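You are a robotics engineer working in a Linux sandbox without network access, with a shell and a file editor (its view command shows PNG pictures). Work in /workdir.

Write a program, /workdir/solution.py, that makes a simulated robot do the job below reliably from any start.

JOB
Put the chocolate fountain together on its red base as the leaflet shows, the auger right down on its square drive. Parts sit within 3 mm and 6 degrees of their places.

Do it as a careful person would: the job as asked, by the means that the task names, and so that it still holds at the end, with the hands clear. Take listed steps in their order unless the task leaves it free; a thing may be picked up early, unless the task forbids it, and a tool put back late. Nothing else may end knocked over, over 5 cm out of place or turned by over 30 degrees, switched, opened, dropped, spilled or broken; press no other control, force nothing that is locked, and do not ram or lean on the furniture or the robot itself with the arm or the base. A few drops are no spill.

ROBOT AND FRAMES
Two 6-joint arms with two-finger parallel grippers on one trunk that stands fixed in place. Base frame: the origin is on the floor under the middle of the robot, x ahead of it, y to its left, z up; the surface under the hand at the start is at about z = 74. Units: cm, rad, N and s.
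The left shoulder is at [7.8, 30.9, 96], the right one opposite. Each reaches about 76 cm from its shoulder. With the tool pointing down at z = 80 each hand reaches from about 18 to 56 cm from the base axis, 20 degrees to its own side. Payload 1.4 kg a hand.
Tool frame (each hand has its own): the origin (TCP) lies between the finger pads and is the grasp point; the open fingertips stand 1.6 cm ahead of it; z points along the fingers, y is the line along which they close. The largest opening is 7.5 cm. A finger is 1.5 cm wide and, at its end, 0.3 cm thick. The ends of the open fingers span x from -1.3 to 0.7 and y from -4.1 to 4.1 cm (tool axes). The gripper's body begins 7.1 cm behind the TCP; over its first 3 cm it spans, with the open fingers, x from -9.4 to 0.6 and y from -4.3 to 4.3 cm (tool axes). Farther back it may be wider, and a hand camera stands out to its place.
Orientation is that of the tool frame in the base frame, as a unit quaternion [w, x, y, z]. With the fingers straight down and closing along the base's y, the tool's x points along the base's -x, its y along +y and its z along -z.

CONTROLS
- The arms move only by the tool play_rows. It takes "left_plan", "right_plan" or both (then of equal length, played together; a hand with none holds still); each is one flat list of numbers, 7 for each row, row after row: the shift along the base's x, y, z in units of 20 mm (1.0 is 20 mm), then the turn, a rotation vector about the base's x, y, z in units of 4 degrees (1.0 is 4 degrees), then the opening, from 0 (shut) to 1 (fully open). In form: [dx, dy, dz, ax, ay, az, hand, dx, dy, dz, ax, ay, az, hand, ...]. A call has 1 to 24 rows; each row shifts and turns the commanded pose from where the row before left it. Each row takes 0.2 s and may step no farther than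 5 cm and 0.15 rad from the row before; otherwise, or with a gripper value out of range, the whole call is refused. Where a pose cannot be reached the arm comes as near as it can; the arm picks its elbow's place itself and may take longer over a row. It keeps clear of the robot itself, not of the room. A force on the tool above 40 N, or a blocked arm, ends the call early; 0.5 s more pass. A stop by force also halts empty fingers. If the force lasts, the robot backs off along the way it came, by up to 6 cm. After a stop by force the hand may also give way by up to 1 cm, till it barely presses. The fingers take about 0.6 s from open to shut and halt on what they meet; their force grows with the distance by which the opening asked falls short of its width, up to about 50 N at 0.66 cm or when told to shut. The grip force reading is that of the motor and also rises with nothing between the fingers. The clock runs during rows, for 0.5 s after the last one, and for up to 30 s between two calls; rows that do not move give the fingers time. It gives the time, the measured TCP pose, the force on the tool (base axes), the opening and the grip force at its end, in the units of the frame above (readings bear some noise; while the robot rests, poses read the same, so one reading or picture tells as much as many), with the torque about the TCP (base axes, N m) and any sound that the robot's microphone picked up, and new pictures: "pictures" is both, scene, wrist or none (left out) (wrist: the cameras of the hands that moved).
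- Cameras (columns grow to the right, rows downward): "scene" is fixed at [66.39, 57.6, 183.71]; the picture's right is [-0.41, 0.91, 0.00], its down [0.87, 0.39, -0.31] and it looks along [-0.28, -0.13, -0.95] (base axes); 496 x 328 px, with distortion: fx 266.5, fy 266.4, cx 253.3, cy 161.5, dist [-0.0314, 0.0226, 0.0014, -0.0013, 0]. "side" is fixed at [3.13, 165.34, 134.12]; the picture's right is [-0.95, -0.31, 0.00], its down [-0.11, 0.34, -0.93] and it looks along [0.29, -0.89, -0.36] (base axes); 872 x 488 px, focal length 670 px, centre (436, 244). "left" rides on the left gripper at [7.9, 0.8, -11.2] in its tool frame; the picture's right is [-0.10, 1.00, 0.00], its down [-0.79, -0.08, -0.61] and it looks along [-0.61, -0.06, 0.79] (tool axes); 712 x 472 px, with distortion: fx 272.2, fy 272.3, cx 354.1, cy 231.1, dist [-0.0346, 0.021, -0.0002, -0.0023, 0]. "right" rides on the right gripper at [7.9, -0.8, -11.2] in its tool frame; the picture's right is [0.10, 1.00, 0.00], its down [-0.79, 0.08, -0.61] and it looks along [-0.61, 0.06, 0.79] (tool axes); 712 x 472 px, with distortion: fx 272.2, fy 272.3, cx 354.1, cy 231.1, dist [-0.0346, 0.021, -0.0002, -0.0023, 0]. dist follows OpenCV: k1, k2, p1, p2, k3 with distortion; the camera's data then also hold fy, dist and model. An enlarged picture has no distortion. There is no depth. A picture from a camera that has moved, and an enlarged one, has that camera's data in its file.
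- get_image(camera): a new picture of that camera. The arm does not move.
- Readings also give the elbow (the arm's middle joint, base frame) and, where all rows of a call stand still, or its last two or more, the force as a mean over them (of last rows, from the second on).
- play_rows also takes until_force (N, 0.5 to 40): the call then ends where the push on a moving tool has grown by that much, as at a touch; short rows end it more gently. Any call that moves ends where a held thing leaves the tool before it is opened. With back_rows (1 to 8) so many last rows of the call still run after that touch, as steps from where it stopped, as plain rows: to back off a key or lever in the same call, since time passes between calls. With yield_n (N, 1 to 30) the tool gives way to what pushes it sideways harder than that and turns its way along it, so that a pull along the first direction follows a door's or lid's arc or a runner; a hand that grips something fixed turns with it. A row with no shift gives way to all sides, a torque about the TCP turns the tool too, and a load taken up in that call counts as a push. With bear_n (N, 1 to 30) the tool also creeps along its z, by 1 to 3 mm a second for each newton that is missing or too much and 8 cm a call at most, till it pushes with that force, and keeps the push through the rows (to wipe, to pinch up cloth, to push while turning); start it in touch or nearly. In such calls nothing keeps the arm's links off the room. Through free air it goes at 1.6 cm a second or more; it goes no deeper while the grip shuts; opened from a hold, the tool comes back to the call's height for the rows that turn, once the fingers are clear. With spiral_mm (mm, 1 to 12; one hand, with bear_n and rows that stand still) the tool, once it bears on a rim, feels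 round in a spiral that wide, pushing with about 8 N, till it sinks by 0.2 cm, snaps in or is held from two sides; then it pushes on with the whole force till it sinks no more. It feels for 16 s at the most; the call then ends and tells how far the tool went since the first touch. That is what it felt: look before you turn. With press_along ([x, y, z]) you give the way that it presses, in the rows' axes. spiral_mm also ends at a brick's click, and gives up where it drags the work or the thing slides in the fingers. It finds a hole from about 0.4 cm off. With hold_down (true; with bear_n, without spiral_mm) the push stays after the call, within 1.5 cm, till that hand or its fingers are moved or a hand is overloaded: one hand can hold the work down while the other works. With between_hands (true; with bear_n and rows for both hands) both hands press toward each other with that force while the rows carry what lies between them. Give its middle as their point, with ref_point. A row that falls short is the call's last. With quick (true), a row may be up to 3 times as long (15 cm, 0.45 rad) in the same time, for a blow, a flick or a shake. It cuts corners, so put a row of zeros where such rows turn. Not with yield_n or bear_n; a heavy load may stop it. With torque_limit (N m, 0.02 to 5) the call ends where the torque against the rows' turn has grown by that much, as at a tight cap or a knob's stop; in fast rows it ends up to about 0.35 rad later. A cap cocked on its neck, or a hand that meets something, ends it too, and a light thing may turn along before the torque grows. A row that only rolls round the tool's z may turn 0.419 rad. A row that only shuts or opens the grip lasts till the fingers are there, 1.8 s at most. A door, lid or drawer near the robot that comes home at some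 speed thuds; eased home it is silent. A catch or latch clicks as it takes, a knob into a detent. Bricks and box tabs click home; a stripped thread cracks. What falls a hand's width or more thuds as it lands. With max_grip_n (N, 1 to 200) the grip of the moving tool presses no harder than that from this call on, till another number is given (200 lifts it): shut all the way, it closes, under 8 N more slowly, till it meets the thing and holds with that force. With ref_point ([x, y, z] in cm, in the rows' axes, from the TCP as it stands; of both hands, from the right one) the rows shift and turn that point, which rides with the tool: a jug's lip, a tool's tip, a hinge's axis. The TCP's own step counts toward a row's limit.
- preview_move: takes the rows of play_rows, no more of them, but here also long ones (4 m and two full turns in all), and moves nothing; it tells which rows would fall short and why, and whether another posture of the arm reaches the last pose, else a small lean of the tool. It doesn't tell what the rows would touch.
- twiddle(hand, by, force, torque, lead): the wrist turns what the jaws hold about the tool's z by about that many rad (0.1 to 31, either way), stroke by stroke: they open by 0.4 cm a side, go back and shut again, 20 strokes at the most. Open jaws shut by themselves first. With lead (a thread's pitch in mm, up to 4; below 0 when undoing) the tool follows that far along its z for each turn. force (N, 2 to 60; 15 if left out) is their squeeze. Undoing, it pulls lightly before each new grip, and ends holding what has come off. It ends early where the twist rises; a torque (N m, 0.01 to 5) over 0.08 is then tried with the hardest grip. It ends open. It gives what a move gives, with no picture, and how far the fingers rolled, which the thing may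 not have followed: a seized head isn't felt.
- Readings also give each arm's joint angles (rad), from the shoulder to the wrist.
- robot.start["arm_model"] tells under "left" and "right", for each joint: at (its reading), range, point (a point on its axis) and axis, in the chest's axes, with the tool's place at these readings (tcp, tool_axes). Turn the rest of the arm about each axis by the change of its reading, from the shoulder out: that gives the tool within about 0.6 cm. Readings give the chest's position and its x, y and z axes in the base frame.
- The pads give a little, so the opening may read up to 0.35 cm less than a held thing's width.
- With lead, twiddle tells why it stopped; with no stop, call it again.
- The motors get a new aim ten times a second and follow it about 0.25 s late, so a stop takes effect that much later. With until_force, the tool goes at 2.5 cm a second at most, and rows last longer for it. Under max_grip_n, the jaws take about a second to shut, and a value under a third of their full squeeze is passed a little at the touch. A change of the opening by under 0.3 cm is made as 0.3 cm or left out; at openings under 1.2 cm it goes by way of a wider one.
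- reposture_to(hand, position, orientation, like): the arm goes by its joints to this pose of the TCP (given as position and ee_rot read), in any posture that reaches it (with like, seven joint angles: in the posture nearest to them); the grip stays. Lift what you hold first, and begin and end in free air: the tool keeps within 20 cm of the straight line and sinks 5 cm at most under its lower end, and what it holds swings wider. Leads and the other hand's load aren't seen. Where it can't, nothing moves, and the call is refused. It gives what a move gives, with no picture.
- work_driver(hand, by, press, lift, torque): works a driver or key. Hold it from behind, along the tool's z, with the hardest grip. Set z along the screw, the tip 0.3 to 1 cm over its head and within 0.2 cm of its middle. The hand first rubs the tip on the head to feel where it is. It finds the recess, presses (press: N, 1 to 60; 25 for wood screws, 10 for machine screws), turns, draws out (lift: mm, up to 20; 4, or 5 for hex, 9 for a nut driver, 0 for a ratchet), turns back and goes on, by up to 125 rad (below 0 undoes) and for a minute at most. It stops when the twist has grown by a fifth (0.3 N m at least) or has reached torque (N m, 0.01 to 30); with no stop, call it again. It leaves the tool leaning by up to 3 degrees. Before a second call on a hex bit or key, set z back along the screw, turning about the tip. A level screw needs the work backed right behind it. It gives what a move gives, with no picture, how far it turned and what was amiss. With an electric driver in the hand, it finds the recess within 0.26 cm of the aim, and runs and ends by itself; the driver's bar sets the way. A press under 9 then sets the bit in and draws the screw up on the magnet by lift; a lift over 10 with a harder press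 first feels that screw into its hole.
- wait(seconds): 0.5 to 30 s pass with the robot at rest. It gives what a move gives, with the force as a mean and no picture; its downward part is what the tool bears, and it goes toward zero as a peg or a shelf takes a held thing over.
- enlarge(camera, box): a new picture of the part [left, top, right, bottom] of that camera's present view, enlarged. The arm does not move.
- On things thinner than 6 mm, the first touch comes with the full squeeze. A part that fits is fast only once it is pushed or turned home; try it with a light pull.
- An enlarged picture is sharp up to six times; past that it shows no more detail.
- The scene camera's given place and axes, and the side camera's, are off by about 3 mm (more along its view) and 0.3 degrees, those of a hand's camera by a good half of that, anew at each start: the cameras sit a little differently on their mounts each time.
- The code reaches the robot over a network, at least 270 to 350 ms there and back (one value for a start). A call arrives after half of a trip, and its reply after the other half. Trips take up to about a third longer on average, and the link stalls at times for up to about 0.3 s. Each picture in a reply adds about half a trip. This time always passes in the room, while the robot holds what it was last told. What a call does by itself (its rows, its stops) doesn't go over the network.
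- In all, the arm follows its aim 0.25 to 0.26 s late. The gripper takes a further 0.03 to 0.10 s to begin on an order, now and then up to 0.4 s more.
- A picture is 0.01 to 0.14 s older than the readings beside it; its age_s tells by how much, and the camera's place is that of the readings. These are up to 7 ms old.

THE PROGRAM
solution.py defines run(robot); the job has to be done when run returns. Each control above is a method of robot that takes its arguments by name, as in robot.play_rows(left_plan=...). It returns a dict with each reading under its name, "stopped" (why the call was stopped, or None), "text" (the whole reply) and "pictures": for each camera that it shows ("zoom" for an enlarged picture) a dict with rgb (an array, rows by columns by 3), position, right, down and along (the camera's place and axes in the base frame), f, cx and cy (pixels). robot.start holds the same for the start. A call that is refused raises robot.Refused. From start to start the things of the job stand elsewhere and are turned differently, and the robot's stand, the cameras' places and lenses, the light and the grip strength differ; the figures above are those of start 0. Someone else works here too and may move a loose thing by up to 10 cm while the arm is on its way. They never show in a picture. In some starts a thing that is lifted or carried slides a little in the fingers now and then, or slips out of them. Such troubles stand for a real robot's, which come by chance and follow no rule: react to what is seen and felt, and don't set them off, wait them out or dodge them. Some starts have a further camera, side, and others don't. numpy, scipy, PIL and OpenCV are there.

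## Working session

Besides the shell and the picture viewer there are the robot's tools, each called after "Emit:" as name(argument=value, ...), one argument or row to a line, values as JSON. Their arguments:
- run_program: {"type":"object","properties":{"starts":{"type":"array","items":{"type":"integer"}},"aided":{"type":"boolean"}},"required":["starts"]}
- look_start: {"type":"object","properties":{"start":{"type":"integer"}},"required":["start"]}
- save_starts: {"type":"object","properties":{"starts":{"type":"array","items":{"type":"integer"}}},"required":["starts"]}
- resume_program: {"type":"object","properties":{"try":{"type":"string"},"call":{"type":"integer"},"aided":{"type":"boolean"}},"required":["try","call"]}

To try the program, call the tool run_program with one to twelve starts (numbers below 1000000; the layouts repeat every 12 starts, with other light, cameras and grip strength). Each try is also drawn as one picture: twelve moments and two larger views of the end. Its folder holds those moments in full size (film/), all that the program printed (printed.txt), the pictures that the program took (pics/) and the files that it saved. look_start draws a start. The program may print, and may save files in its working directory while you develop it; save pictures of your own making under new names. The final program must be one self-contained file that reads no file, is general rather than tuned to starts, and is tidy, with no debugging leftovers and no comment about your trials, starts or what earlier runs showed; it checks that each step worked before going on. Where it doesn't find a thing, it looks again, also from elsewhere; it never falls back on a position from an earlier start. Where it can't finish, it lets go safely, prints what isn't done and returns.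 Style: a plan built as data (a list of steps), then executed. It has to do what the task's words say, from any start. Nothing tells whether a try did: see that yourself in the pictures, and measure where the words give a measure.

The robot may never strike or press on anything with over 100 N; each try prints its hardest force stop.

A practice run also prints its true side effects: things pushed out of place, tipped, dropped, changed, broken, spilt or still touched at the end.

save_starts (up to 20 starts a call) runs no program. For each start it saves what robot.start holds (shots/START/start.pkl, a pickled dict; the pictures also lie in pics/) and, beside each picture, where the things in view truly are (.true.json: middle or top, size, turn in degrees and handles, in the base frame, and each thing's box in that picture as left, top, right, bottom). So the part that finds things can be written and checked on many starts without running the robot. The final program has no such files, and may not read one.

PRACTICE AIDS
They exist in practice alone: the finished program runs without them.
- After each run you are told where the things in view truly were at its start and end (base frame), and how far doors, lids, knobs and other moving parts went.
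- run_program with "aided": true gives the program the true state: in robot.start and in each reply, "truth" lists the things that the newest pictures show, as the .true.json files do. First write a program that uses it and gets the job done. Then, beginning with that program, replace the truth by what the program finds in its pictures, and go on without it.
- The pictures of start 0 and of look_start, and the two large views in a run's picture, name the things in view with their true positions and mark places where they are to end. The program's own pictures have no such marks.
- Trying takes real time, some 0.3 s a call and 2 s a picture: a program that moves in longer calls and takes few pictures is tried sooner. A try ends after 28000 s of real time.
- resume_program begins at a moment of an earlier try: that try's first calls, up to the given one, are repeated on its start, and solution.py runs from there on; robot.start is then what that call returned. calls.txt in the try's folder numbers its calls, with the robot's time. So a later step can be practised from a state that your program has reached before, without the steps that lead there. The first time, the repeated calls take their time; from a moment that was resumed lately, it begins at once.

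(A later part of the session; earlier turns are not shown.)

```bash
cd /workdir && cat src/c_vision.py src/d_chain.py src/d_plan.py
```

```text
# ------------------------------------------------------------------ vision

def gripper_solids(width):
    """The pieces of a gripper that block its camera's view, in the tool's frame."""
    half = width / 2
    corners = [(0.8, 0.45, 1.75), (-0.9, 0.45, 1.75), (0.8, 2.65, -5.9), (-6.5, 2.65, -5.9)]
    fingers = [Solid([(x, side * (half + y), z) for x, thick, z in corners for y in (-0.08, thick)])
               for side in (-1, 1)]
    body = Solid([(x, y, z) for x in (-9.4, 0.8) for y in (-5, 5) for z in (-20, -5.85)])
    rail = Solid([(x, y, z) for x in (-9.4, 0.8) for y in (-half - 2.7, half + 2.7)
                  for z in (-7.5, -5.85)])
    return fingers + [body, rail]


def camera_pose(picture):
    axes = np.array([picture["right"], picture["down"], picture["along"]], float).T
    return pose(picture["position"], Rotation.from_matrix(axes).as_matrix())


class View:
    """A picture without distortion, with the camera's pose and what rides in front of it."""

    BINS = 8

    def __init__(self, picture):
        self.pose, self.riders = camera_pose(picture), []
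        self.f = float(picture["f"])
        self.centre = np.array([picture["cx"], picture["cy"]], float) - 0.5
        image = picture["rgb"].astype(np.float32)
        self.size = np.array(image.shape[1::-1])
        valid = np.ones(image.shape[:2], np.float32)
        if picture.get("dist") is not None:
            (cx, cy), f = self.centre, self.f
            source = np.array([[f, 0, cx], [0, picture.get("fy", f), cy], [0, 0, 1]])
            target = np.array([[f, 0, cx], [0, f, cy], [0, 0, 1]])
            maps = cv2.initUndistortRectifyMap(source, np.array(picture["dist"], float), None,
                                               target, tuple(map(int, self.size)), cv2.CV_32FC1)
            image = cv2.remap(image, *maps, cv2.INTER_CUBIC, borderMode=cv2.BORDER_REPLICATE)
            valid = cv2.remap(valid, *maps, cv2.INTER_LINEAR)
        self.valid = cv2.erode((valid > 0.9).astype(np.uint8), np.ones((5, 5), np.uint8),
                               borderValue=0) > 0
        self.image = cv2.GaussianBlur(16 * np.sqrt(np.clip(image, 0, 255) + 12), (0, 0), 0.6)
        across = np.linalg.norm(self.image[:, 2:] - self.image[:, :-2], axis=2)
        self.grain = 1.2 + 0.75 * float(np.percentile(across, 40))

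    @property
    def eye(self):
        return self.pose[:3, 3]

    def project(self, points):
        q = (np.asarray(points, float) - self.eye) @ self.pose[:3, :3]
        return self.centre + self.f * q[..., :2] / np.maximum(q[..., 2:], 1e-3)

    def shows(self, pixels):
        at = np.round(np.clip(pixels, 0, self.size - 1)).astype(int)
        return self.valid[at[..., 1], at[..., 0]]

    def plain(self, points, others):
        """Which points are in the picture and covered by none of some placed parts."""
        keep = self.shows(self.project(points)) & ((points - self.eye) @ self.pose[:3, 2] > 1)
        for shape, T in [*others, *((s, self.pose @ T) for s, T in self.riders)]:
            if keep.any():
                back = inv(T)
                keep[keep] = ~shape.hides(apply(back, self.eye), apply(back, points[keep]))
        return keep

    def tints(self, points):
        """Which points show the table's green, and which the brown of wood."""
        at = np.round(np.clip(self.project(points), 0, self.size - 1)).astype(int)
        red, green, blue = np.moveaxis(self.image[at[..., 1], at[..., 0]], -1, 0)
        return (green > red + 1) & (green > blue + 1), (red > green + 8) & (green > blue + 8)

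    def bins(self, normals):
        angles = np.arctan2(normals[:, 1], normals[:, 0])
        return np.round(angles / np.pi * self.BINS).astype(int) % self.BINS

    @cached_property
    def edge_maps(self):
        """For each direction, how clearly an edge runs across it at each pixel (0 to 1)."""
        smooth = cv2.GaussianBlur(self.image, (0, 0), 0.8)
        gx, gy = (cv2.Sobel(smooth, -1, *order) / 4 for order in ((1, 0), (0, 1)))
        xx, xy, yy = (gx * gx).sum(2), (gx * gy).sum(2), (gy * gy).sum(2)
        angles = (np.arange(self.BINS) * np.pi / self.BINS).astype(np.float32)
        power = [np.sqrt(np.maximum(c * c * xx + 2 * c * s * xy + s * s * yy, 0))
                 for c, s in zip(np.cos(angles), np.sin(angles))]
        maps = []
        for k in range(self.BINS):
            clear = np.maximum(power[k] - 1.6 * power[(k + self.BINS // 2) % self.BINS], 0)
            clear = clear * clear / (clear * clear + (2 * self.grain) ** 2) * self.valid
            maps.append(cv2.GaussianBlur(clear.astype(np.float32), (0, 0), 0.9))
        return np.array(maps)

    @cached_property
    def loose_maps(self):
        """The same, forgiving a pixel's error."""
        return np.array([cv2.dilate(plane, np.ones((3, 3), np.uint8)) for plane in self.edge_maps])

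    def find_edges(self, pixels, normals, reach):
        """Offsets and weights of the edges along each normal."""
        steps = np.arange(-reach - 1.5, reach + 1.6, 0.5)
        tangents = normals[:, ::-1] * [1, -1]
        line = pixels[:, None] + steps[None, :, None] * normals[:, None]
        profile = sum(cv2.remap(self.image, (line + k * tangents[:, None]).astype(np.float32),
                                None, cv2.INTER_LINEAR, borderMode=cv2.BORDER_REPLICATE)
                      for k in (-1.3, 0, 1.3)) / 3
        slope = np.linalg.norm(profile[:, 3:] - profile[:, :-3], axis=2)
        left, mid, right = slope[:, :-2], slope[:, 1:-1], slope[:, 2:]
        peak = (mid > left) & (mid >= right)
        offsets = (steps[1:-4] + 0.75
                   + 0.25 * (left - right) / np.minimum(left + right - 2 * mid, -1e-6) * peak)
        return offsets, peak * mid ** 3 / (mid ** 3 + (1.6 * self.grain) ** 3)


def outline(view, parts, others=(), most=600):
    """Points and tangents of those edges of some placed parts that are in plain view."""
    points, tangents = [], []
    for shape, T in parts:
        eye = apply(inv(T), view.eye)
        distance = np.linalg.norm(eye - [0, 0, shape.height / 2])
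        p, t = shape.edges(eye, max(0.04, 3 * distance / view.f))
        points.append(apply(T, p))
        tangents.append(t @ T[:3, :3].T)
    points, tangents = np.vstack(points), np.vstack(tangents)
    keep = np.flatnonzero(view.shows(view.project(points)))
    keep = keep[::1 + len(keep) // (2 * most)]
    keep = keep[view.plain(points[keep], [*parts, *others])]
    return points[keep], tangents[keep]


def in_picture(view, points, tangents):
    """Pixels and normals of an outline."""
    pixels = view.project(points)
    return pixels, unit(view.project(points + 0.01 * tangents) - pixels)[:, ::-1] * [1, -1]


def best_shifts(view, pixels, normals, reach, count):
    """The picture shifts under which an outline lies best on the picture's edges."""
    side = 2 * reach + 1
    total = np.zeros((side, side), np.float32)
    for (x, y), k in zip(np.round(pixels).astype(int) - reach, view.bins(normals)):
        patch = view.edge_maps[k, max(y, 0):max(y + side, 0), max(x, 0):max(x + side, 0)]
        top, left = max(-y, 0), max(-x, 0)
        total[top:top + patch.shape[0], left:left + patch.shape[1]] += patch
    ys, xs = np.nonzero(total >= cv2.dilate(total, np.ones((5, 5), np.uint8)))
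    order = np.argsort(-total[ys, xs])[:count]
    return [(total[ys[i], xs[i]] / len(pixels), np.array([xs[i], ys[i]]) - reach) for i in order]


class Fit:
    """The rigid motion that lays the edges of some placed parts on a picture's edges.

    The motion is a twist about the first part's origin, and the prior is its covariance.
    Support is the share of the outline that the picture bears out.
    """

    FEWEST = 15

    def __init__(self, view, parts, prior, others=()):
        self.view, self.start, self.others = view, list(parts), list(others)
        self.pivot = self.start[0][1][:3, 3]
        self.prior = self.doubt = prior + 1e-10 * np.eye(6)
        self.stiffness = np.linalg.inv(self.prior)
        self.twist, self.support, self.count = np.zeros(6), 0.0, 0

    @property
    def motion(self):
        return twisted(self.twist, self.pivot)

    @property
    def parts(self):
        motion = self.motion
        return [(shape, motion @ T) for shape, T in self.start]

    @property
    def pose(self):
        return self.motion @ self.start[0][1]

    @property
    def merit(self):
        surprise = self.twist @ self.stiffness @ self.twist
        return self.support * min(1, self.count / 40) - 0.003 * surprise

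    def slopes(self, points):
        """Derivative of each point's pixel by the twist."""
        view = self.view
        q = (points - view.eye) @ view.pose[:3, :3]
        by_shift = view.f / q[:, 2, None, None] * (
            view.pose[:3, :2].T - (q[:, :2] / q[:, 2:])[:, :, None] * view.pose[:3, 2])
        arm = points - self.pivot - self.twist[:3]
        return np.concatenate([by_shift, np.cross(arm[:, None], by_shift)], 2)

    def pull(self, points, normals, pixels, weigh):
        """Move the outline toward the edges that weigh() chooses beside some pixels."""
        own = apply(inv(self.motion), points)
        for _ in range(4):
            moved = apply(self.motion, own)
            gap, weight = weigh(((pixels - self.view.project(moved)) * normals).sum(1))
            slope = np.einsum("ni,nij->nj", normals, self.slopes(moved))
            weighted = slope.T * weight * min(1.0, 120 / len(points))
            self.doubt = np.linalg.inv(weighted @ slope + self.stiffness)
            self.twist = self.twist + self.doubt @ (weighted @ gap - self.stiffness @ self.twist)

    def refine(self, widths=(2.5, 1.6, 1.0, 0.7)):
        for width in widths:
            points, tangents = outline(self.view, self.parts, self.others)
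            self.count, self.support = len(points), 0.0
            if self.count < self.FEWEST:
                break
            pixels, normals = in_picture(self.view, points, tangents)
            offsets, strength = self.view.find_edges(pixels, normals, np.ceil(2.5 * width))

            def weigh(moved):
                gaps = offsets + moved[:, None]
                liking = strength * np.exp(-0.5 * (gaps / width) ** 2)
                best = np.arange(len(gaps)), liking.argmax(1)
                self.support = float(liking[best].mean())
                return gaps[best], liking[best] / width ** 2

            self.pull(points, normals, pixels, weigh)
        return self

    def search(self, tries=3):
        """Look for the parts all over the prior's spread, then refine."""
        view, seeds = self.view, []
        points, _ = outline(view, self.parts, self.others, most=150)
        if len(points) < self.FEWEST:
            return self
        slope = self.slopes(points)
        middle = slope.mean(0)
        scatter = middle @ self.prior @ middle.T
        reach = int(np.clip(3 * np.sqrt(np.linalg.eigvalsh(scatter)[-1]), 3, 150))
        gain = self.prior @ middle.T @ np.linalg.inv(scatter + 1e-6 * np.eye(2))
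        values, vectors = np.linalg.eigh(self.prior - gain @ middle @ self.prior)
        root = vectors * np.sqrt(np.maximum(values, 0))
        _, blur, ways = np.linalg.svd(slope.reshape(-1, 6) @ root / np.sqrt(len(points)),
                                      full_matrices=False)
        ranges = [np.linspace(-2, 2, 2 * int(min(most, b / 1.2)) + 1) * (b >= 1.2)
                  for b, most in zip(blur, (4, 2))]
        for a, b in product(*ranges):
            self.twist = root @ (a * ways[0] + b * ways[1])
            points, tangents = outline(view, self.parts, self.others, most=150)
            if len(points) >= self.FEWEST:
                pixels, normals = in_picture(view, points, tangents)
                seeds += [(score, self.twist, points, normals, pixels + shift)
                          for score, shift in best_shifts(view, pixels, normals, reach, 2)]
        self.twist = np.zeros(6)
        best = copy(self).refine()
        for _, twist, *outlined in sorted(seeds, key=lambda seed: -seed[0])[:tries]:
            trial = copy(self)
            trial.twist = twist
            trial.pull(*outlined, lambda gap: (gap, np.full(len(gap), 0.2)))
            best = max(best, trial.refine(), key=lambda fit: fit.merit)
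        return best


def scan(view, parts, centre, reach):
    """Slide some parts over the table near a point: (score, shift) of each patch's best place."""
    distance = np.linalg.norm(view.eye - [*centre[:2], TABLE])
    patches = int(np.ceil(2 * reach / (0.12 * distance)))
    half = reach / patches
    ticks = np.linspace(-half, half, int(2 * half * view.f / (3 * distance)) + 2)
    offsets = np.array([(x, y, 0) for x in ticks for y in ticks])
    found = []
    for middle in product(np.linspace(half - reach, reach - half, patches), repeat=2):
        shift = np.r_[centre[:2] + middle - parts[0][1][:2, 3], 0]
        points, tangents = outline(view, [(s, shifted(T, shift)) for s, T in parts], most=70)
        if len(points) >= Fit.FEWEST:
            bins = view.bins(in_picture(view, points, tangents)[1])
            at = np.clip(view.project(points + offsets[:, None]) + 0.5, 0, view.size - 1).astype(int)
            scores = view.loose_maps[bins, at[..., 1], at[..., 0]].sum(1) / (len(points) + 5)
            found.append((scores.max(), shift + offsets[scores.argmax()]))
    return found


def scan_for_board(view, centre, reach):
    """(score, pose) of the places where a board's worth of wood has green all round it."""
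    ticks = np.arange(-reach, reach, 0.8)
    spots = np.array([(*centre[:2] + way, TABLE) for way in product(ticks, ticks)])
    spots = spots[view.tints(spots + UP)[1] & view.shows(view.project(spots))][:, None]
    inside = [(x, y, 1) for x in np.linspace(-9, 9, 7) for y in (-2.6, 2.6)]
    around = [(x, y, 0) for x, y in [*product((-8, -3, 3, 8), (-4.9, 4.9)),
                                     *product((-11.4, 11.4), (-2, 2))]]
    found = []
    for turn in spun(np.arange(0, 180, 4) * DEG) if len(spots) else ():
        scores = (view.tints(spots + apply(turn, inside))[1].mean(1)
                  * view.tints(spots + apply(turn, around))[0].mean(1))
        if scores.max() > 0.35:
            found.append((scores.max(), shifted(turn, spots[scores.argmax(), 0])))
    return found


# -------------------------------------------------------------- kinematics

JOINTS = [0, 1, 3, 4, 5, 6]


def turn_about(axis, angles):
    return Rotation.from_rotvec(np.multiply.outer(angles, np.eye(3)[axis])).as_matrix()


class Chain:
    """An arm's nominal geometry: a yaw, three pitches, a wrist yaw and a roll."""

    STRAIGHT = np.array([0, 0, np.pi / 2, 0, np.pi / 2, 0])

    def __init__(self, start, side):
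        model = start["arm_model"][side]
        at, points, axes = (np.array(model[k], float)[JOINTS] for k in ("at", "point", "axis"))
        self.limits = np.array(model["range"], float)[JOINTS].T
        link = pose(start["chest position"], np.array(start["chest axes"]).T)
        for i in range(6):
            step = about(points[i], rot(unit(axes[i]) * (self.STRAIGHT[i] - at[i])))
            points[i], axes[i] = apply(link, points[i]), link[:3, :3] @ axes[i]
            link = link @ step
        tool = link @ pose(model["tcp"], np.array(model["tool_axes"]).T)
        wrist = np.array([points[4, 0], points[0, 1], points[5, 2]])
        self.signs = np.sign(axes[np.arange(6), [2, 1, 1, 1, 2, 0]])
        self.hub = np.array([*points[0, :2], points[1, 2]])
        self.links = np.diff([self.hub, *points[1:4], wrist], axis=0) * [1, 0, 1]
        self.square = np.round(tool[:3, :3])
        self.grip = self.square.T @ (tool[:3, 3] - wrist)

    def frames(self, q):
        """Tool poses, and each joint's point and axis, for rows of joint angles."""
        a = (np.atleast_2d(q) - self.STRAIGHT) * self.signs
        R = turn_about(2, a[:, 0])
        points, axes = [np.tile(self.hub, (len(a), 1))], [R[:, :, 2]]
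        for i, axis in zip((1, 2, 3, 4), (1, 1, 1, 2)):
            points.append(points[-1] + R @ self.links[i - 1])
            axes.append(R[:, :, axis])
            R = R @ turn_about(axis, a[:, i])
        points.append(points[-1])
        axes.append(R[:, :, 0])
        R = R @ turn_about(0, a[:, 5]) @ self.square
        T = np.tile(np.eye(4), (len(a), 1, 1))
        T[:, :3, :3], T[:, :3, 3] = R, points[-1] + R @ self.grip
        return T, np.stack(points, 1), np.stack(axes, 1) * self.signs[:, None]

    def forward(self, q):
        return self.frames(q)[0][0]

    def jacobian(self, q):
        T, points, axes = (part[0] for part in self.frames(q))
        return np.vstack([np.cross(axes, T[:3, 3] - points).T, axes.T])

    def inverse(self, T):
        """Joint angles for rows of tool poses, and by how much the arm could stretch more."""
        T = np.reshape(T, (-1, 4, 4))
        wrist = T[:, :3, 3] - T[:, :3, :3] @ self.grip - self.hub
        swivel = np.arctan2(wrist[:, 1], wrist[:, 0])
        M = turn_about(2, -swivel) @ T[:, :3, :3] @ self.square.T
        pitch, side = np.arctan2(-M[:, 2, 0], M[:, 0, 0]), np.arcsin(np.clip(M[:, 1, 0], -1, 1))
        roll = np.arctan2(-M[:, 1, 2], M[:, 1, 1])
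        shoulder, upper, fore, hand = self.links[:, 0] - 1j * self.links[:, 2]
        span = (np.hypot(wrist[:, 0], wrist[:, 1]) - 1j * wrist[:, 2]
                - shoulder - hand * np.exp(1j * pitch))
        cosine = (abs(span) ** 2 + abs(upper) ** 2 - abs(fore) ** 2) / (2 * abs(span) * abs(upper))
        lift = np.angle(span / upper) - np.arccos(np.clip(cosine, -1, 1))
        bend = np.angle((span - upper * np.exp(1j * lift)) / fore)
        a = wrap(np.c_[swivel, lift, bend - lift, pitch - bend, side, roll])
        return a * self.signs + self.STRAIGHT, abs(upper) + abs(fore) - abs(span)


def tool_axes(heading, tilt):
    """Fingers down, then tipped toward the heading; the camera sits on the other side."""
    return rot(heading * UP) @ rot([0, -tilt, 0]) @ np.diag([-1.0, 1, -1])


# ---------------------------------------------------------------- the plan

# A grip: the height on the part's axis, the point of the finger that goes there, the part's
# width at that height, and the hand's tilts from the axis (degrees), the most favoured first.
Grip = namedtuple("Grip", "height touch width tilts")
CORNER, PAD = (0.7, 0, 1.6), (-0.2, 0, 0.5)

# A step: the part, what it goes on, the height of its foot over the base's when it is home and
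# at the narrow places on the way down (with the leeway there), the ways to hold it, and ways to
# pinch it with the very fingertips that will do for sliding it nearer; for a square fit, the
# turns to try (degrees).
Step = namedtuple("Step", "part onto seat gates grips pinches twists", defaults=[(), ()])

PLAN = [
    Step("bowl", "base", 7.0, [(10.0, 0.13)],
         [Grip(0.65, CORNER, 3.3, (38, 44, 30, 50, 20, 56))]),
    Step("auger", "bowl", 8.8, [(10.0, 0.12)],
         [Grip(14.9, PAD, 1.04, (32, 25, 40, 15, 48, 56, 5, 70))],
         twists=(0, 0, 0, 7, -7, 0, 15, -15, 23, -23, 31, -31, 39, -39)),
    Step("tower", "bowl", 7.4, [(25.2, 0.35), (8.8, 0.13)],
         [Grip(10.6, PAD, 3.8, (45, 51, 38, 57, 65, 75))]),
    Step("large", "tower", 11.3, [(25.2, 0.4), (14.5, 0.1)],
         [Grip(2.25, CORNER, 5.1, (54, 58, 45, 30, 15))]),
    Step("middle", "tower", 14.45, [(25.2, 0.4), (17.55, 0.1)],
         [Grip(2.25, CORNER, 4.6, (45, 52, 38, 58, 25, 10))]),
    Step("small", "tower", 17.5, [(25.2, 0.4), (21.1, 0.1)],
         [Grip(2.25, CORNER, 4.1, (45, 52, 38, 56, 60, 25, 10))]),
    Step("crown", "tower", 21.7, [(25.2, 0.4), (22.8, 0.1)],
         [Grip(2.7, PAD, 5.4, (42, 48, 34, 54, 22, 10))],
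         [Grip(2.7, (0.2 - 0.5 * short, 0, 1.3 + 0.87 * short), 5.4, (56, 60))
          for short in (0, 0.6, 1.2, 1.6, 2.0)]),
]
```

```bash
cd /workdir && cat src/e_arm.py src/f_planner.py
```

```text
# ------------------------------------------------------------------ one arm

class Setback(Exception):
    """A step did not work and has to be looked at again."""


class Lost(Setback):
    """A thing is not where it was."""

    def __init__(self, name):
        super().__init__(f"the {name} is lost from sight")
        self.name = name


def hand_balls(width):
    """Balls (x, y, z, radius) that stand for a hand, in the tool's frame."""
    finger = [(0.38, 0.15, 1.28, 0.32), (-0.45, 0.15, 1.28, 0.32), (0.3, 0.3, 0.3, 0.4),
              (-0.9, 0.3, 0.3, 0.4), (0.1, 0.5, -1, 0.6), (-1.4, 0.5, -1, 0.6),
              (-0.1, 0.8, -2.5, 0.8), (-2.2, 0.8, -2.5, 0.8),
              *((x, 1.1, -4.3, 1.1) for x in (-0.4, -2.2, -4)),
              *((x, 1.2, -6.5, 1.3) for x in (-0.6, -3, -5.5, -8))]
    return np.array([*((x, side * (width / 2 + y), z, r) for x, y, z, r in finger for side in (-1, 1)),
                     *((x, y, -8.2, 1.15) for x in np.linspace(-8.4, -0.4, 7) for y in (-1, 1)),
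                     *((x, y, -8.4, 1.5) for x in (-8, -4.4, -0.8) for y in (-3.2, 3.2)),
                     (-8, 0, -10.5, 2.2), (-4.4, 0, -10.8, 3.3), (-4.4, 0, -13.8, 3.2),
                     (0.5, 0, -12.2, 1.2), (3, 0, -12.2, 1.2), (5.5, 0, -12.2, 1.4),
                     (8.7, 0, -12.1, 1.75)])


class Arm:
    """One arm: its readings, what the pictures have shown of its errors, and its moves.

    The errors are a twist of its stand, each joint's zero and backlash, a twist of the hand
    and a further one that drifts as the arm moves.
    """

    STAND, ZERO, LASH, HAND, DRIFT = (slice(6 * i, 6 * i + 6) for i in range(5))
    ERRORS = 30
    WIDEST, CLOSE = 7.5, 2.0

    def __init__(self, robot, side):
        self.robot, self.side, self.chain = robot, side, Chain(robot.start, side)
        self.errors = np.zeros(self.ERRORS)
        self.errors[self.LASH] = np.array([0.1, 0.1, 0.03, 0.03, 0.06, 0.03]) * DEG
        self.friction = np.array([4.0, 15, 13, 12, 11, 9]) / 1000
        self.sag, self.slack = np.zeros(6), np.zeros(6)
        self.q, self.width = self.reading(robot.start)
        self.aim, self.opening, self.travel = self.q, self.WIDEST, 0.0
        self.mount = inv(self.chain.forward(self.q)) @ camera_pose(robot.start["pictures"][side])
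        self.load, self.hold, self.grip, self.margin = None, None, None, 2 * self.CLOSE

    @property
    def held(self):
        """Where the held part is."""
        return self.tool @ self.hold

    def carry(self, T, pace=0.7, learn=True):
        """Bring the held part to a pose."""
        self.move(T @ inv(self.hold), pace, learn)

    @property
    def burden(self):
        return (BULK[self.load], self.hold) if self.load else None

    def reading(self, reply):
        """The joint angles, made finer with the tool's pose, and the fingers' gap."""
        w, *xyz = reply[self.side + "_ee_rot"]
        q = np.array(reply[self.side + "_joint angles"], float)[JOINTS]
        T, scale = self.chain.forward(q), np.array([1, 1, 1, 20, 20, 20])
        miss = np.r_[reply[self.side + "_position"] - T[:3, 3],
                     rotvec(Rotation.from_quat([*xyz, w]).as_matrix() @ T[:3, :3].T)] * scale
        J = self.chain.jacobian(q) * scale[:, None]
        return q + np.linalg.solve(J.T @ J + 30 * np.eye(6), J.T @ miss), reply[self.side + "_width"]

    def first_doubt(self):
        """Covariance of the errors: turns of some degrees that shift the tool but little."""
        doubt = np.zeros((self.ERRORS, self.ERRORS))
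        for part, block in ((self.STAND, spread(1.5, 1.5)),
                            (self.ZERO, np.eye(6) * (2.5 * DEG) ** 2),
                            (self.LASH, np.eye(6) * (0.06 * DEG) ** 2),
                            (self.HAND, spread(0.25, 0.4)), (self.DRIFT, DRIFT)):
            doubt[part, part] = block
        H = self.slopes(self.tool[:3, 3])[:3]
        return doubt - doubt @ H.T @ np.linalg.solve(H @ doubt @ H.T + 0.8 * np.eye(3), H @ doubt)

    def ends(self):
        return (twisted(self.errors[self.STAND], self.chain.hub),
                twisted(self.errors[self.HAND] + self.errors[self.DRIFT], np.zeros(3)))

    @property
    def angles(self):
        """The joint angles less the backlash."""
        return self.q - self.errors[self.LASH] * self.slack

    @property
    def tool(self):
        """Where the tool truly is."""
        stand, hand = self.ends()
        return stand @ self.chain.forward(self.angles + self.errors[self.ZERO]) @ hand

    def slopes(self, pivot):
        """How the tool's true pose, as a twist about a pivot, changes with the errors."""
        tool = self.tool
        to_pivot = lever(tool[:3, 3], pivot)
        joints = to_pivot @ self.chain.jacobian(self.angles + self.errors[self.ZERO])
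        hand = to_pivot @ np.kron(np.eye(2), tool[:3, :3])
        return np.hstack([lever(self.chain.hub, pivot), joints, -joints * self.slack, hand, hand])

    def solve(self, tools):
        """Joint angles for true tool poses, and how much farther the arm could stretch."""
        stand, hand = self.ends()
        q, stretch = self.chain.inverse(inv(stand) @ tools @ inv(hand))
        return q - self.errors[self.ZERO], stretch

    def balls(self, tools, width):
        """Centres and radii of the balls that stand for the hand and the arm at some poses."""
        hand = hand_balls(width)
        _, points, axes = self.chain.frames(self.solve(tools)[0] + self.errors[self.ZERO])
        elbow, pitch, wrist = points[:, 2], points[:, 3], points[:, 4]
        links = [wrist, wrist + 6.5 * axes[:, 4] * self.chain.signs[4],
                 *(pitch + share * (elbow - pitch) for share in np.linspace(0, 1, 6))]
        return (np.concatenate([hand[:, :3] @ tools[:, :3, :3].swapaxes(1, 2) + tools[:, None, :3, 3],
                                apply(self.ends()[0], np.stack(links, 1))], 1),
                np.r_[hand[:, 3], np.full(len(links), 4.3)])

    def line(self, start, goal, pace, turn=0.1):
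        """Tool poses from one to another, round the shoulder, slow at both ends."""
        hub, places, tilts = self.chain.hub, [], []
        for T in (start, goal):
            x, y, z = T[:3, 3] - hub
            bearing, heading = np.arctan2(y, x), np.arctan2(-T[0, 1], T[1, 1])
            places.append([bearing, np.hypot(x, y), z, bearing + wrap(heading - bearing)])
            tilts.append(rot(-heading * UP) @ T[:3, :3])
        first, change = np.array(places[0]), np.subtract(places[1], places[0])
        tip = rotvec(tilts[1] @ tilts[0].T)
        length = np.linalg.norm([change[0] * max(first[1], places[1][1]), *change[1:3]])
        count = int(np.ceil(max(length / pace, np.hypot(change[3], np.linalg.norm(tip)) / turn, 0.1)))
        steps = np.r_[0.4, 0.8, np.ones(count - 1), 0.7, 0.35] if count > 1 else np.ones(1)
        path = []
        for share in np.cumsum(steps) / steps.sum():
            bearing, radius, z, heading = first + share * change
            path.append(pose(hub + [radius * np.cos(bearing), radius * np.sin(bearing), z],
                             rot(heading * UP) @ rot(share * tip) @ tilts[0]))

    def follow(self, path, learn=True):
        """Go through true tool poses, leading each joint by its friction and backlash."""
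        at, aim, way, aims = self.angles, self.aim, np.zeros(6), []
        for target in np.clip(self.solve(path)[0], *self.chain.limits):
            moves = abs(target - at) > LEAST_STEP
            way, at = np.where(moves, np.sign(target - at), way), np.where(moves, target, at)
            lead = self.sag + way * (self.friction + self.errors[self.LASH])
            aim = np.where(moves, target + lead, aim)
            aims.append(aim)
        self.play(aims)
        if learn:
            short = np.clip(at - self.angles, -0.012, 0.012) * abs(way)
            self.sag = self.sag + 0.35 * short
            self.friction = np.clip(self.friction + 0.15 * short * way, 0.002, 0.03)

    def play(self, aims):
        """Send rows that command the joints to each aim in turn."""
        last, rows = self.chain.forward(self.aim), []
        for T in self.chain.frames(np.array(aims))[0]:
            row = np.r_[(T[:3, 3] - last[:3, 3]) / 2, rotvec(T[:3, :3] @ last[:3, :3].T) / (4 * DEG)]
            count = 1 + int(max(np.linalg.norm(row[:3]) / 2.4, np.linalg.norm(row[3:]) / 2.1))
            rows += [[*(row / count), self.opening / self.WIDEST]] * count
            last = T
        self.aim = aims[-1]
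        for chunk in np.array_split(np.array(rows), 1 + (len(rows) - 1) // 24):
            reply = self.robot.play_rows(**{self.side + "_plan": chunk.ravel().tolist()})
            self.take(reply)
            if reply["stopped"]:
                self.aim = self.q
            if self.load and self.width < self.grip.width - 0.9:
                dropped, self.load = self.load, None
                raise Lost(dropped)
            if reply["stopped"]:
                raise Setback(f"the {self.side} arm was {reply['stopped']}")

    def take(self, reply):
        q, self.width = self.reading(reply)
        self.slack = np.clip(self.slack + (q - self.q) / (0.12 * DEG), -1, 1)
        self.travel += float(np.linalg.norm(q - self.q))
        self.q = q

    def move(self, goal, pace=2.5, learn=True):
        self.follow(self.line(self.tool, goal, pace), learn)

    def settle(self, goal, within, point=(0, 0, 0), pace=1.0, tries=4):
        """Move till a point of the tool is within (sideways, up) of its goal; tells if it moved."""
        for count in range(tries):
            miss = apply(goal, point) - apply(self.tool, point)
            askew = np.linalg.norm(rotvec(goal[:3, :3] @ self.tool[:3, :3].T))
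            if np.hypot(*miss[:2]) < within[0] and abs(miss[2]) < within[1] and askew < 1.2 * DEG:
                return count > 0
            self.move(goal, pace)
        return True

    def relax(self):
        """Stop pushing on whatever the hand touches."""
        self.play([self.q + self.sag + np.clip(self.aim - self.q - self.sag, -0.5 * self.friction,
                                               0.5 * self.friction)])

    def open_to(self, width):
        self.opening = float(np.clip(width, 0, self.WIDEST))
        self.play([self.aim] * 2)


DRIFT = spread(0.08, 0.12)
LEAST_STEP = np.array([0.7, 1.5, 1.5, 2, 2, 4]) / 1000


# ---------------------------------------------------------------- planning

TURNS = np.arange(36) * 10 * DEG
OPENING = 2.2
COLUMN = Shape([(0, 0, 0), (6, 0, 0), (6, 14, 0), (0, 14, 0)])
ROBOT = [(Post([(12, 52, 0), (12, 52, 7)]), pose([3.7, 0, 82.4])),
         (COLUMN, pose([6, 30, 88])), (COLUMN, pose([6, -30, 88]))]

Choice = namedtuple("Choice", "cost arm grasp grip")


def backed(tools, share=1.0):
    """Tool poses drawn up and a little back, clear of what lay between the fingers."""
    return shifted(tools, share * (6 * UP - tools[..., :3, 2] * [1.5, 1.5, 0]))


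def seat_of(step, poses):
    """Where a part is to end."""
    guide = "drive" if step.part == "auger" and "drive" in poses else "base"
    return pose([*poses[step.onto][:2, 3], poses["base"][2, 3] + step.seat],
                rot(yaw(poses[guide]) * UP))


def rise_of(step, T, poses):
    """How far a part has to be lifted from a pose to come free."""
    on_base = np.hypot(*(T[:2, 3] - poses["base"][:2, 3])) < 2
    return max(2.6, on_base * (poses["base"][2, 3] + step.gates[0][0] + 1.3 - T[2, 3]))


def grasps_of(step):
    """Tool poses in the part's frame, by kind and turn; each kind's cost and grip."""
    kinds = [(grip, tilt) for grip in step.grips for tilt in grip.tilts]
    first = np.array([pose([0, 0, grip.height], tool_axes(0, tilt * DEG)) @ pose(np.negative(grip.touch))
                      for grip, tilt in kinds])
    return spun(TURNS) @ first[:, None], 0.25 * np.arange(len(kinds)), [grip for grip, _ in kinds]


def room(arm, tools, width, poses, close=(), load=None):
    """The least gap that each tool pose leaves: to the things, and to the table and close things."""
    centres, radii = arm.balls(tools, width)
    if load is not None:
        shape, hold = load
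        rims = np.vstack([spun(TURNS[::2])[:, :3, :3] @ (r, 0, z) for r, z in zip(shape.r, shape.z) if r])
        points = apply(hold, rims) @ tools[:, :3, :3].swapaxes(1, 2) + tools[:, None, :3, 3]
        centres, radii = np.concatenate([centres, points], 1), np.r_[radii, np.full(len(rims), 0.1)]
    gaps = np.array([np.full(len(tools), 9.0), (centres[..., 2] - radii).min(1) - TABLE])
    for name, shape, T in [*((n, BULK[n], T) for n, T in poses.items()), *((None, *r) for r in ROBOT)]:
        own = apply(inv(T), centres)
        near = (np.hypot(own[..., 0], own[..., 1]) - radii < shape.radius + 5) & (
            abs(own[..., 2] - shape.height / 2) - radii < shape.height / 2 + 5)
        gap = np.full(near.shape, 9.0)
        gap[near] = shape.distance(own[near])
        kind = int(name in close)
        gaps[kind] = np.minimum(gaps[kind], (gap - radii).min(1))
    return gaps


def strain(arm, tools):
    """The cost of the arm's postures; infinite where it cannot take them."""
    q, stretch = arm.solve(tools)
    leeway = np.minimum(q - arm.chain.limits[0], arm.chain.limits[1] - q).min(1)
    cost = (0.8 / np.maximum(stretch, 0.1) + 0.1 / np.maximum(leeway, 0.01)
            + 0.6 * (q[:, 4] - np.pi / 2) ** 2 + 0.2 * q[:, 5] ** 2)
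    return np.where((stretch > 0.15) & (leeway > 0.05), cost, np.inf)


def handling(arm, step, T, tools, width, poses):
    """The cost of taking or leaving a part at a pose with each of some tool poses."""
    rise = rise_of(step, T, poses)
    others = {name: P for name, P in poses.items() if name != step.part}
    ways = [(backed(tools, share), {**others, step.part: T}) for share in (0, 0.5, 1)]
    ways += [(shifted(tools, share * rise * UP), others) for share in (0.5, 1)]
    cost = np.max([strain(arm, way) for way, _ in ways], 0)
    cost[abs(tools[:, 2, 1]) > 0.1] = np.inf
    crowding = np.zeros(len(tools))
    for way, things in ways:
        free = np.isfinite(cost + crowding)
        if free.any():
            wide, tight = room(arm, way[free], min(width + OPENING, arm.WIDEST), things, [step.part])
            crowding[free] = np.maximum(crowding[free], np.where(
                (wide > 0.5) & (tight > 0), 0.6 * np.maximum(2.2 - wide, 0) ** 2, np.inf))
    return cost + crowding


def grasp_costs(arm, step, T, poses, wanted=None):
    """The cost of handling a part at a pose, by kind of grasp and turn."""
    grasps, _, grips = grasps_of(step)
    costs = np.full(grasps.shape[:2], np.inf)
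    for grip in step.grips:
        kinds = np.array([g is grip for g in grips]) & (True if wanted is None else wanted)
        if kinds.any():
            costs[kinds] = handling(arm, step, T, (T @ grasps[kinds]).reshape(-1, 4, 4), grip.width,
                                    poses).reshape(-1, len(TURNS))
    return costs


def cheapest(arm, step, costs):
    grasps, liking, grips = grasps_of(step)
    costs = costs + liking[:, None]
    kind, turn = np.unravel_index(costs.argmin(), costs.shape)
    return Choice(costs[kind, turn], arm, grasps[kind, turn], grips[kind])


def seating_costs(arm, step, poses):
    """The cost of putting a part in its place, by the grasp that holds it."""
    costs = grasp_costs(arm, step, seat_of(step, poses), poses)
    period = len(TURNS) // 4 if step.part == "auger" and "drive" in poses else 1
    return np.min([np.roll(costs, k, 1) for k in range(0, len(TURNS), period)], 0)


def direct_way(step, T, poses, seating):
    """The best grasp that takes a part from a pose straight to its place."""
    return min((cheapest(arm, step, costs + grasp_costs(arm, step, T, poses, np.isfinite(costs).any(1)))
                for arm, costs in seating.items()), key=lambda choice: choice.cost)


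def free_spots(step, poses, ground, spots):
    """Those spots that lie on the table's known ground and leave a part clear of other things."""
    radius = BULK[step.part].radius
    spots = spots[ground.distance(spots) < 0.5 - min(radius, 3.5)]
    for name, T in poses.items():
        for height in (0.5, 2, 4) if name != step.part else ():
            spots = spots[BULK[name].distance(apply(inv(T), spots + height * UP)) > radius + 2]
            spots = spots[np.hypot(*(spots - T[:3, 3])[:, :2].T) > radius + 2]
    return spots


def way_round(arms, step, poses, later, ground):
    """The best grasp and spot for first moving a part to where it can be taken later on."""
    T = poses[step.part]
    seating = {arm: seating_costs(arm, step, later) for arm in arms}
    taking = {arm: grasp_costs(arm, step, T, poses) for arm in arms}
    able = [arm for arm in arms if np.isfinite(taking[arm]).any()]
    placing = [arm for arm in arms if np.isfinite(seating[arm]).any()]
    best = Choice(np.inf, None, None, None), None
    if not able or not placing:
        return best
    spots = free_spots(step, poses, ground, np.array(
        [(x, y, TABLE) for x in np.arange(20, 80, 3.0) for y in np.arange(-60, 90, 3.0)]))
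    awkward = sum(np.min([np.maximum(abs(np.hypot(*(spots - arm.chain.hub)[:, :2].T) - 48) - 10, 0)
                          for arm in group], 0) for group in (able, placing))
    order = np.argsort(awkward + 0.15 * np.linalg.norm(spots - T[:3, 3], axis=1))
    for rank, spot in enumerate(spots[order][:60]):
        if rank >= 12 and best[0].cost < np.inf:
            break
        onward = direct_way(step, pose(spot), later, seating).cost
        for arm in able if onward < best[0].cost else ():
            leaving = grasp_costs(arm, step, pose(spot), poses, np.isfinite(taking[arm]).any(1))
            choice = cheapest(arm, step, taking[arm] + leaving.min(1)[:, None] + onward)
            if choice.cost < best[0].cost:
                best = choice, pose(spot)
    return best


def way_nearer(arms, step, poses, ground):
    """The best pinch and spot for sliding a part to where a proper grasp reaches it."""
    T, pinching = poses[step.part], step._replace(grips=step.pinches)
    best = Choice(np.inf, None, None, None), None
    ring = np.vstack([spun(TURNS[::2])[:, :3, 0] * length for length in (2.5, 4.5, 7)])
    for arm in arms if step.pinches and lean(T) < 0.1 else ():
        taking = grasp_costs(arm, pinching, T, poses)
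        kinds = np.isfinite(taking).any(1)
        for spot in free_spots(step, poses, ground, T[:3, 3] + ring) if kinds.any() else ():
            onward = min(cheapest(a, step, grasp_costs(a, step, pose(spot), poses)).cost for a in arms)
            if onward < best[0].cost:
                way = [shifted(T, share * (spot - T[:3, 3])) for share in (0.5, 1)]
                costs = np.max([grasp_costs(arm, pinching, P, poses, kinds) for P in way], 0)
                choice = cheapest(arm, pinching, np.maximum(taking, costs) + onward)
                if choice.cost < best[0].cost:
                    best = choice, way[-1]
    return best


def waypoints(arm, ends):
    """Poses that a way between two others might pass: above them, and scattered round them."""
    hub, chance, tools = arm.chain.hub, np.random.default_rng(0), []
    for T in ends:
        out = (T[:3, 3] - hub) * [1, 1, 0]
        for radius, height in product((99, 60, 50, 40), np.arange(T[2, 3] + 3, 122, 3)):
            inward = out * min(0, radius / np.linalg.norm(out) - 1)
            tools.append(shifted(T, (height - T[2, 3]) * UP + inward))
        for size in np.linspace(0.2, 1, 70):
            swivel, turn, tip, far, high = size * chance.uniform(-1, 1, 5)
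            R = rot(0.8 * turn * UP) @ T[:3, :3] @ rot([0, 0.5 * tip, 0])
            point = T[:3, 3] + unit(out) * 7 * (far - size) + (14 * size + 12 * high) * UP
            tools.append(about(hub, rot(0.5 * swivel * UP)) @ pose(point, R))
    return np.array(tools)


def route(arm, goal, poses):
    """A short path of tool poses that keeps the arm and its load clear of the things."""
    ends = np.array([arm.tool, goal])

    def gaps(tools):
        wide, low = room(arm, tools, arm.width, poses, load=arm.burden)
        return np.minimum(wide, low + 0.5)

    def free(tools, margin):
        away = np.linalg.norm(tools[:, None, :3, 3] - ends[:, :3, 3], axis=2)
        need = np.minimum((at_ends - 0.3 + 0.06 * margin * away).min(1), margin)
        return (np.isfinite(strain(arm, tools)) | (away.min(1) < 2.5)) & (gaps(tools) >= need)

    at_ends, passes = gaps(ends), waypoints(arm, ends)
    for margin in arm.margin * np.array([1, 0.7, 0.45]):
        nodes = np.vstack([ends, passes[free(passes, margin)]])
        places = np.c_[nodes[:, :3, 3], 6 * nodes[:, :3, :3].reshape(-1, 9)]
        lengths, lines = np.linalg.norm(places[:, None] - places, axis=2) + 4, {}
        while len(lines) < 250:
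            way, before = [1], dijkstra(lengths, indices=0, return_predecessors=True)[1]
            while way[0] > 0:
                way.insert(0, before[way[0]])
            if way[0] < 0:
                break
            legs = list(zip(way, way[1:]))
            for a, b in set(legs) - set(lines):
                lines[a, b] = arm.line(nodes[a], nodes[b], 2.8, 0.12)
                if not free(lines[a, b], margin).all():
                    lengths[a, b] = lengths[b, a] = 0
            if all(lengths[leg] for leg in legs):
                return np.vstack([lines[leg] for leg in legs])
    raise Setback(f"the {arm.side} arm finds no free way")
```

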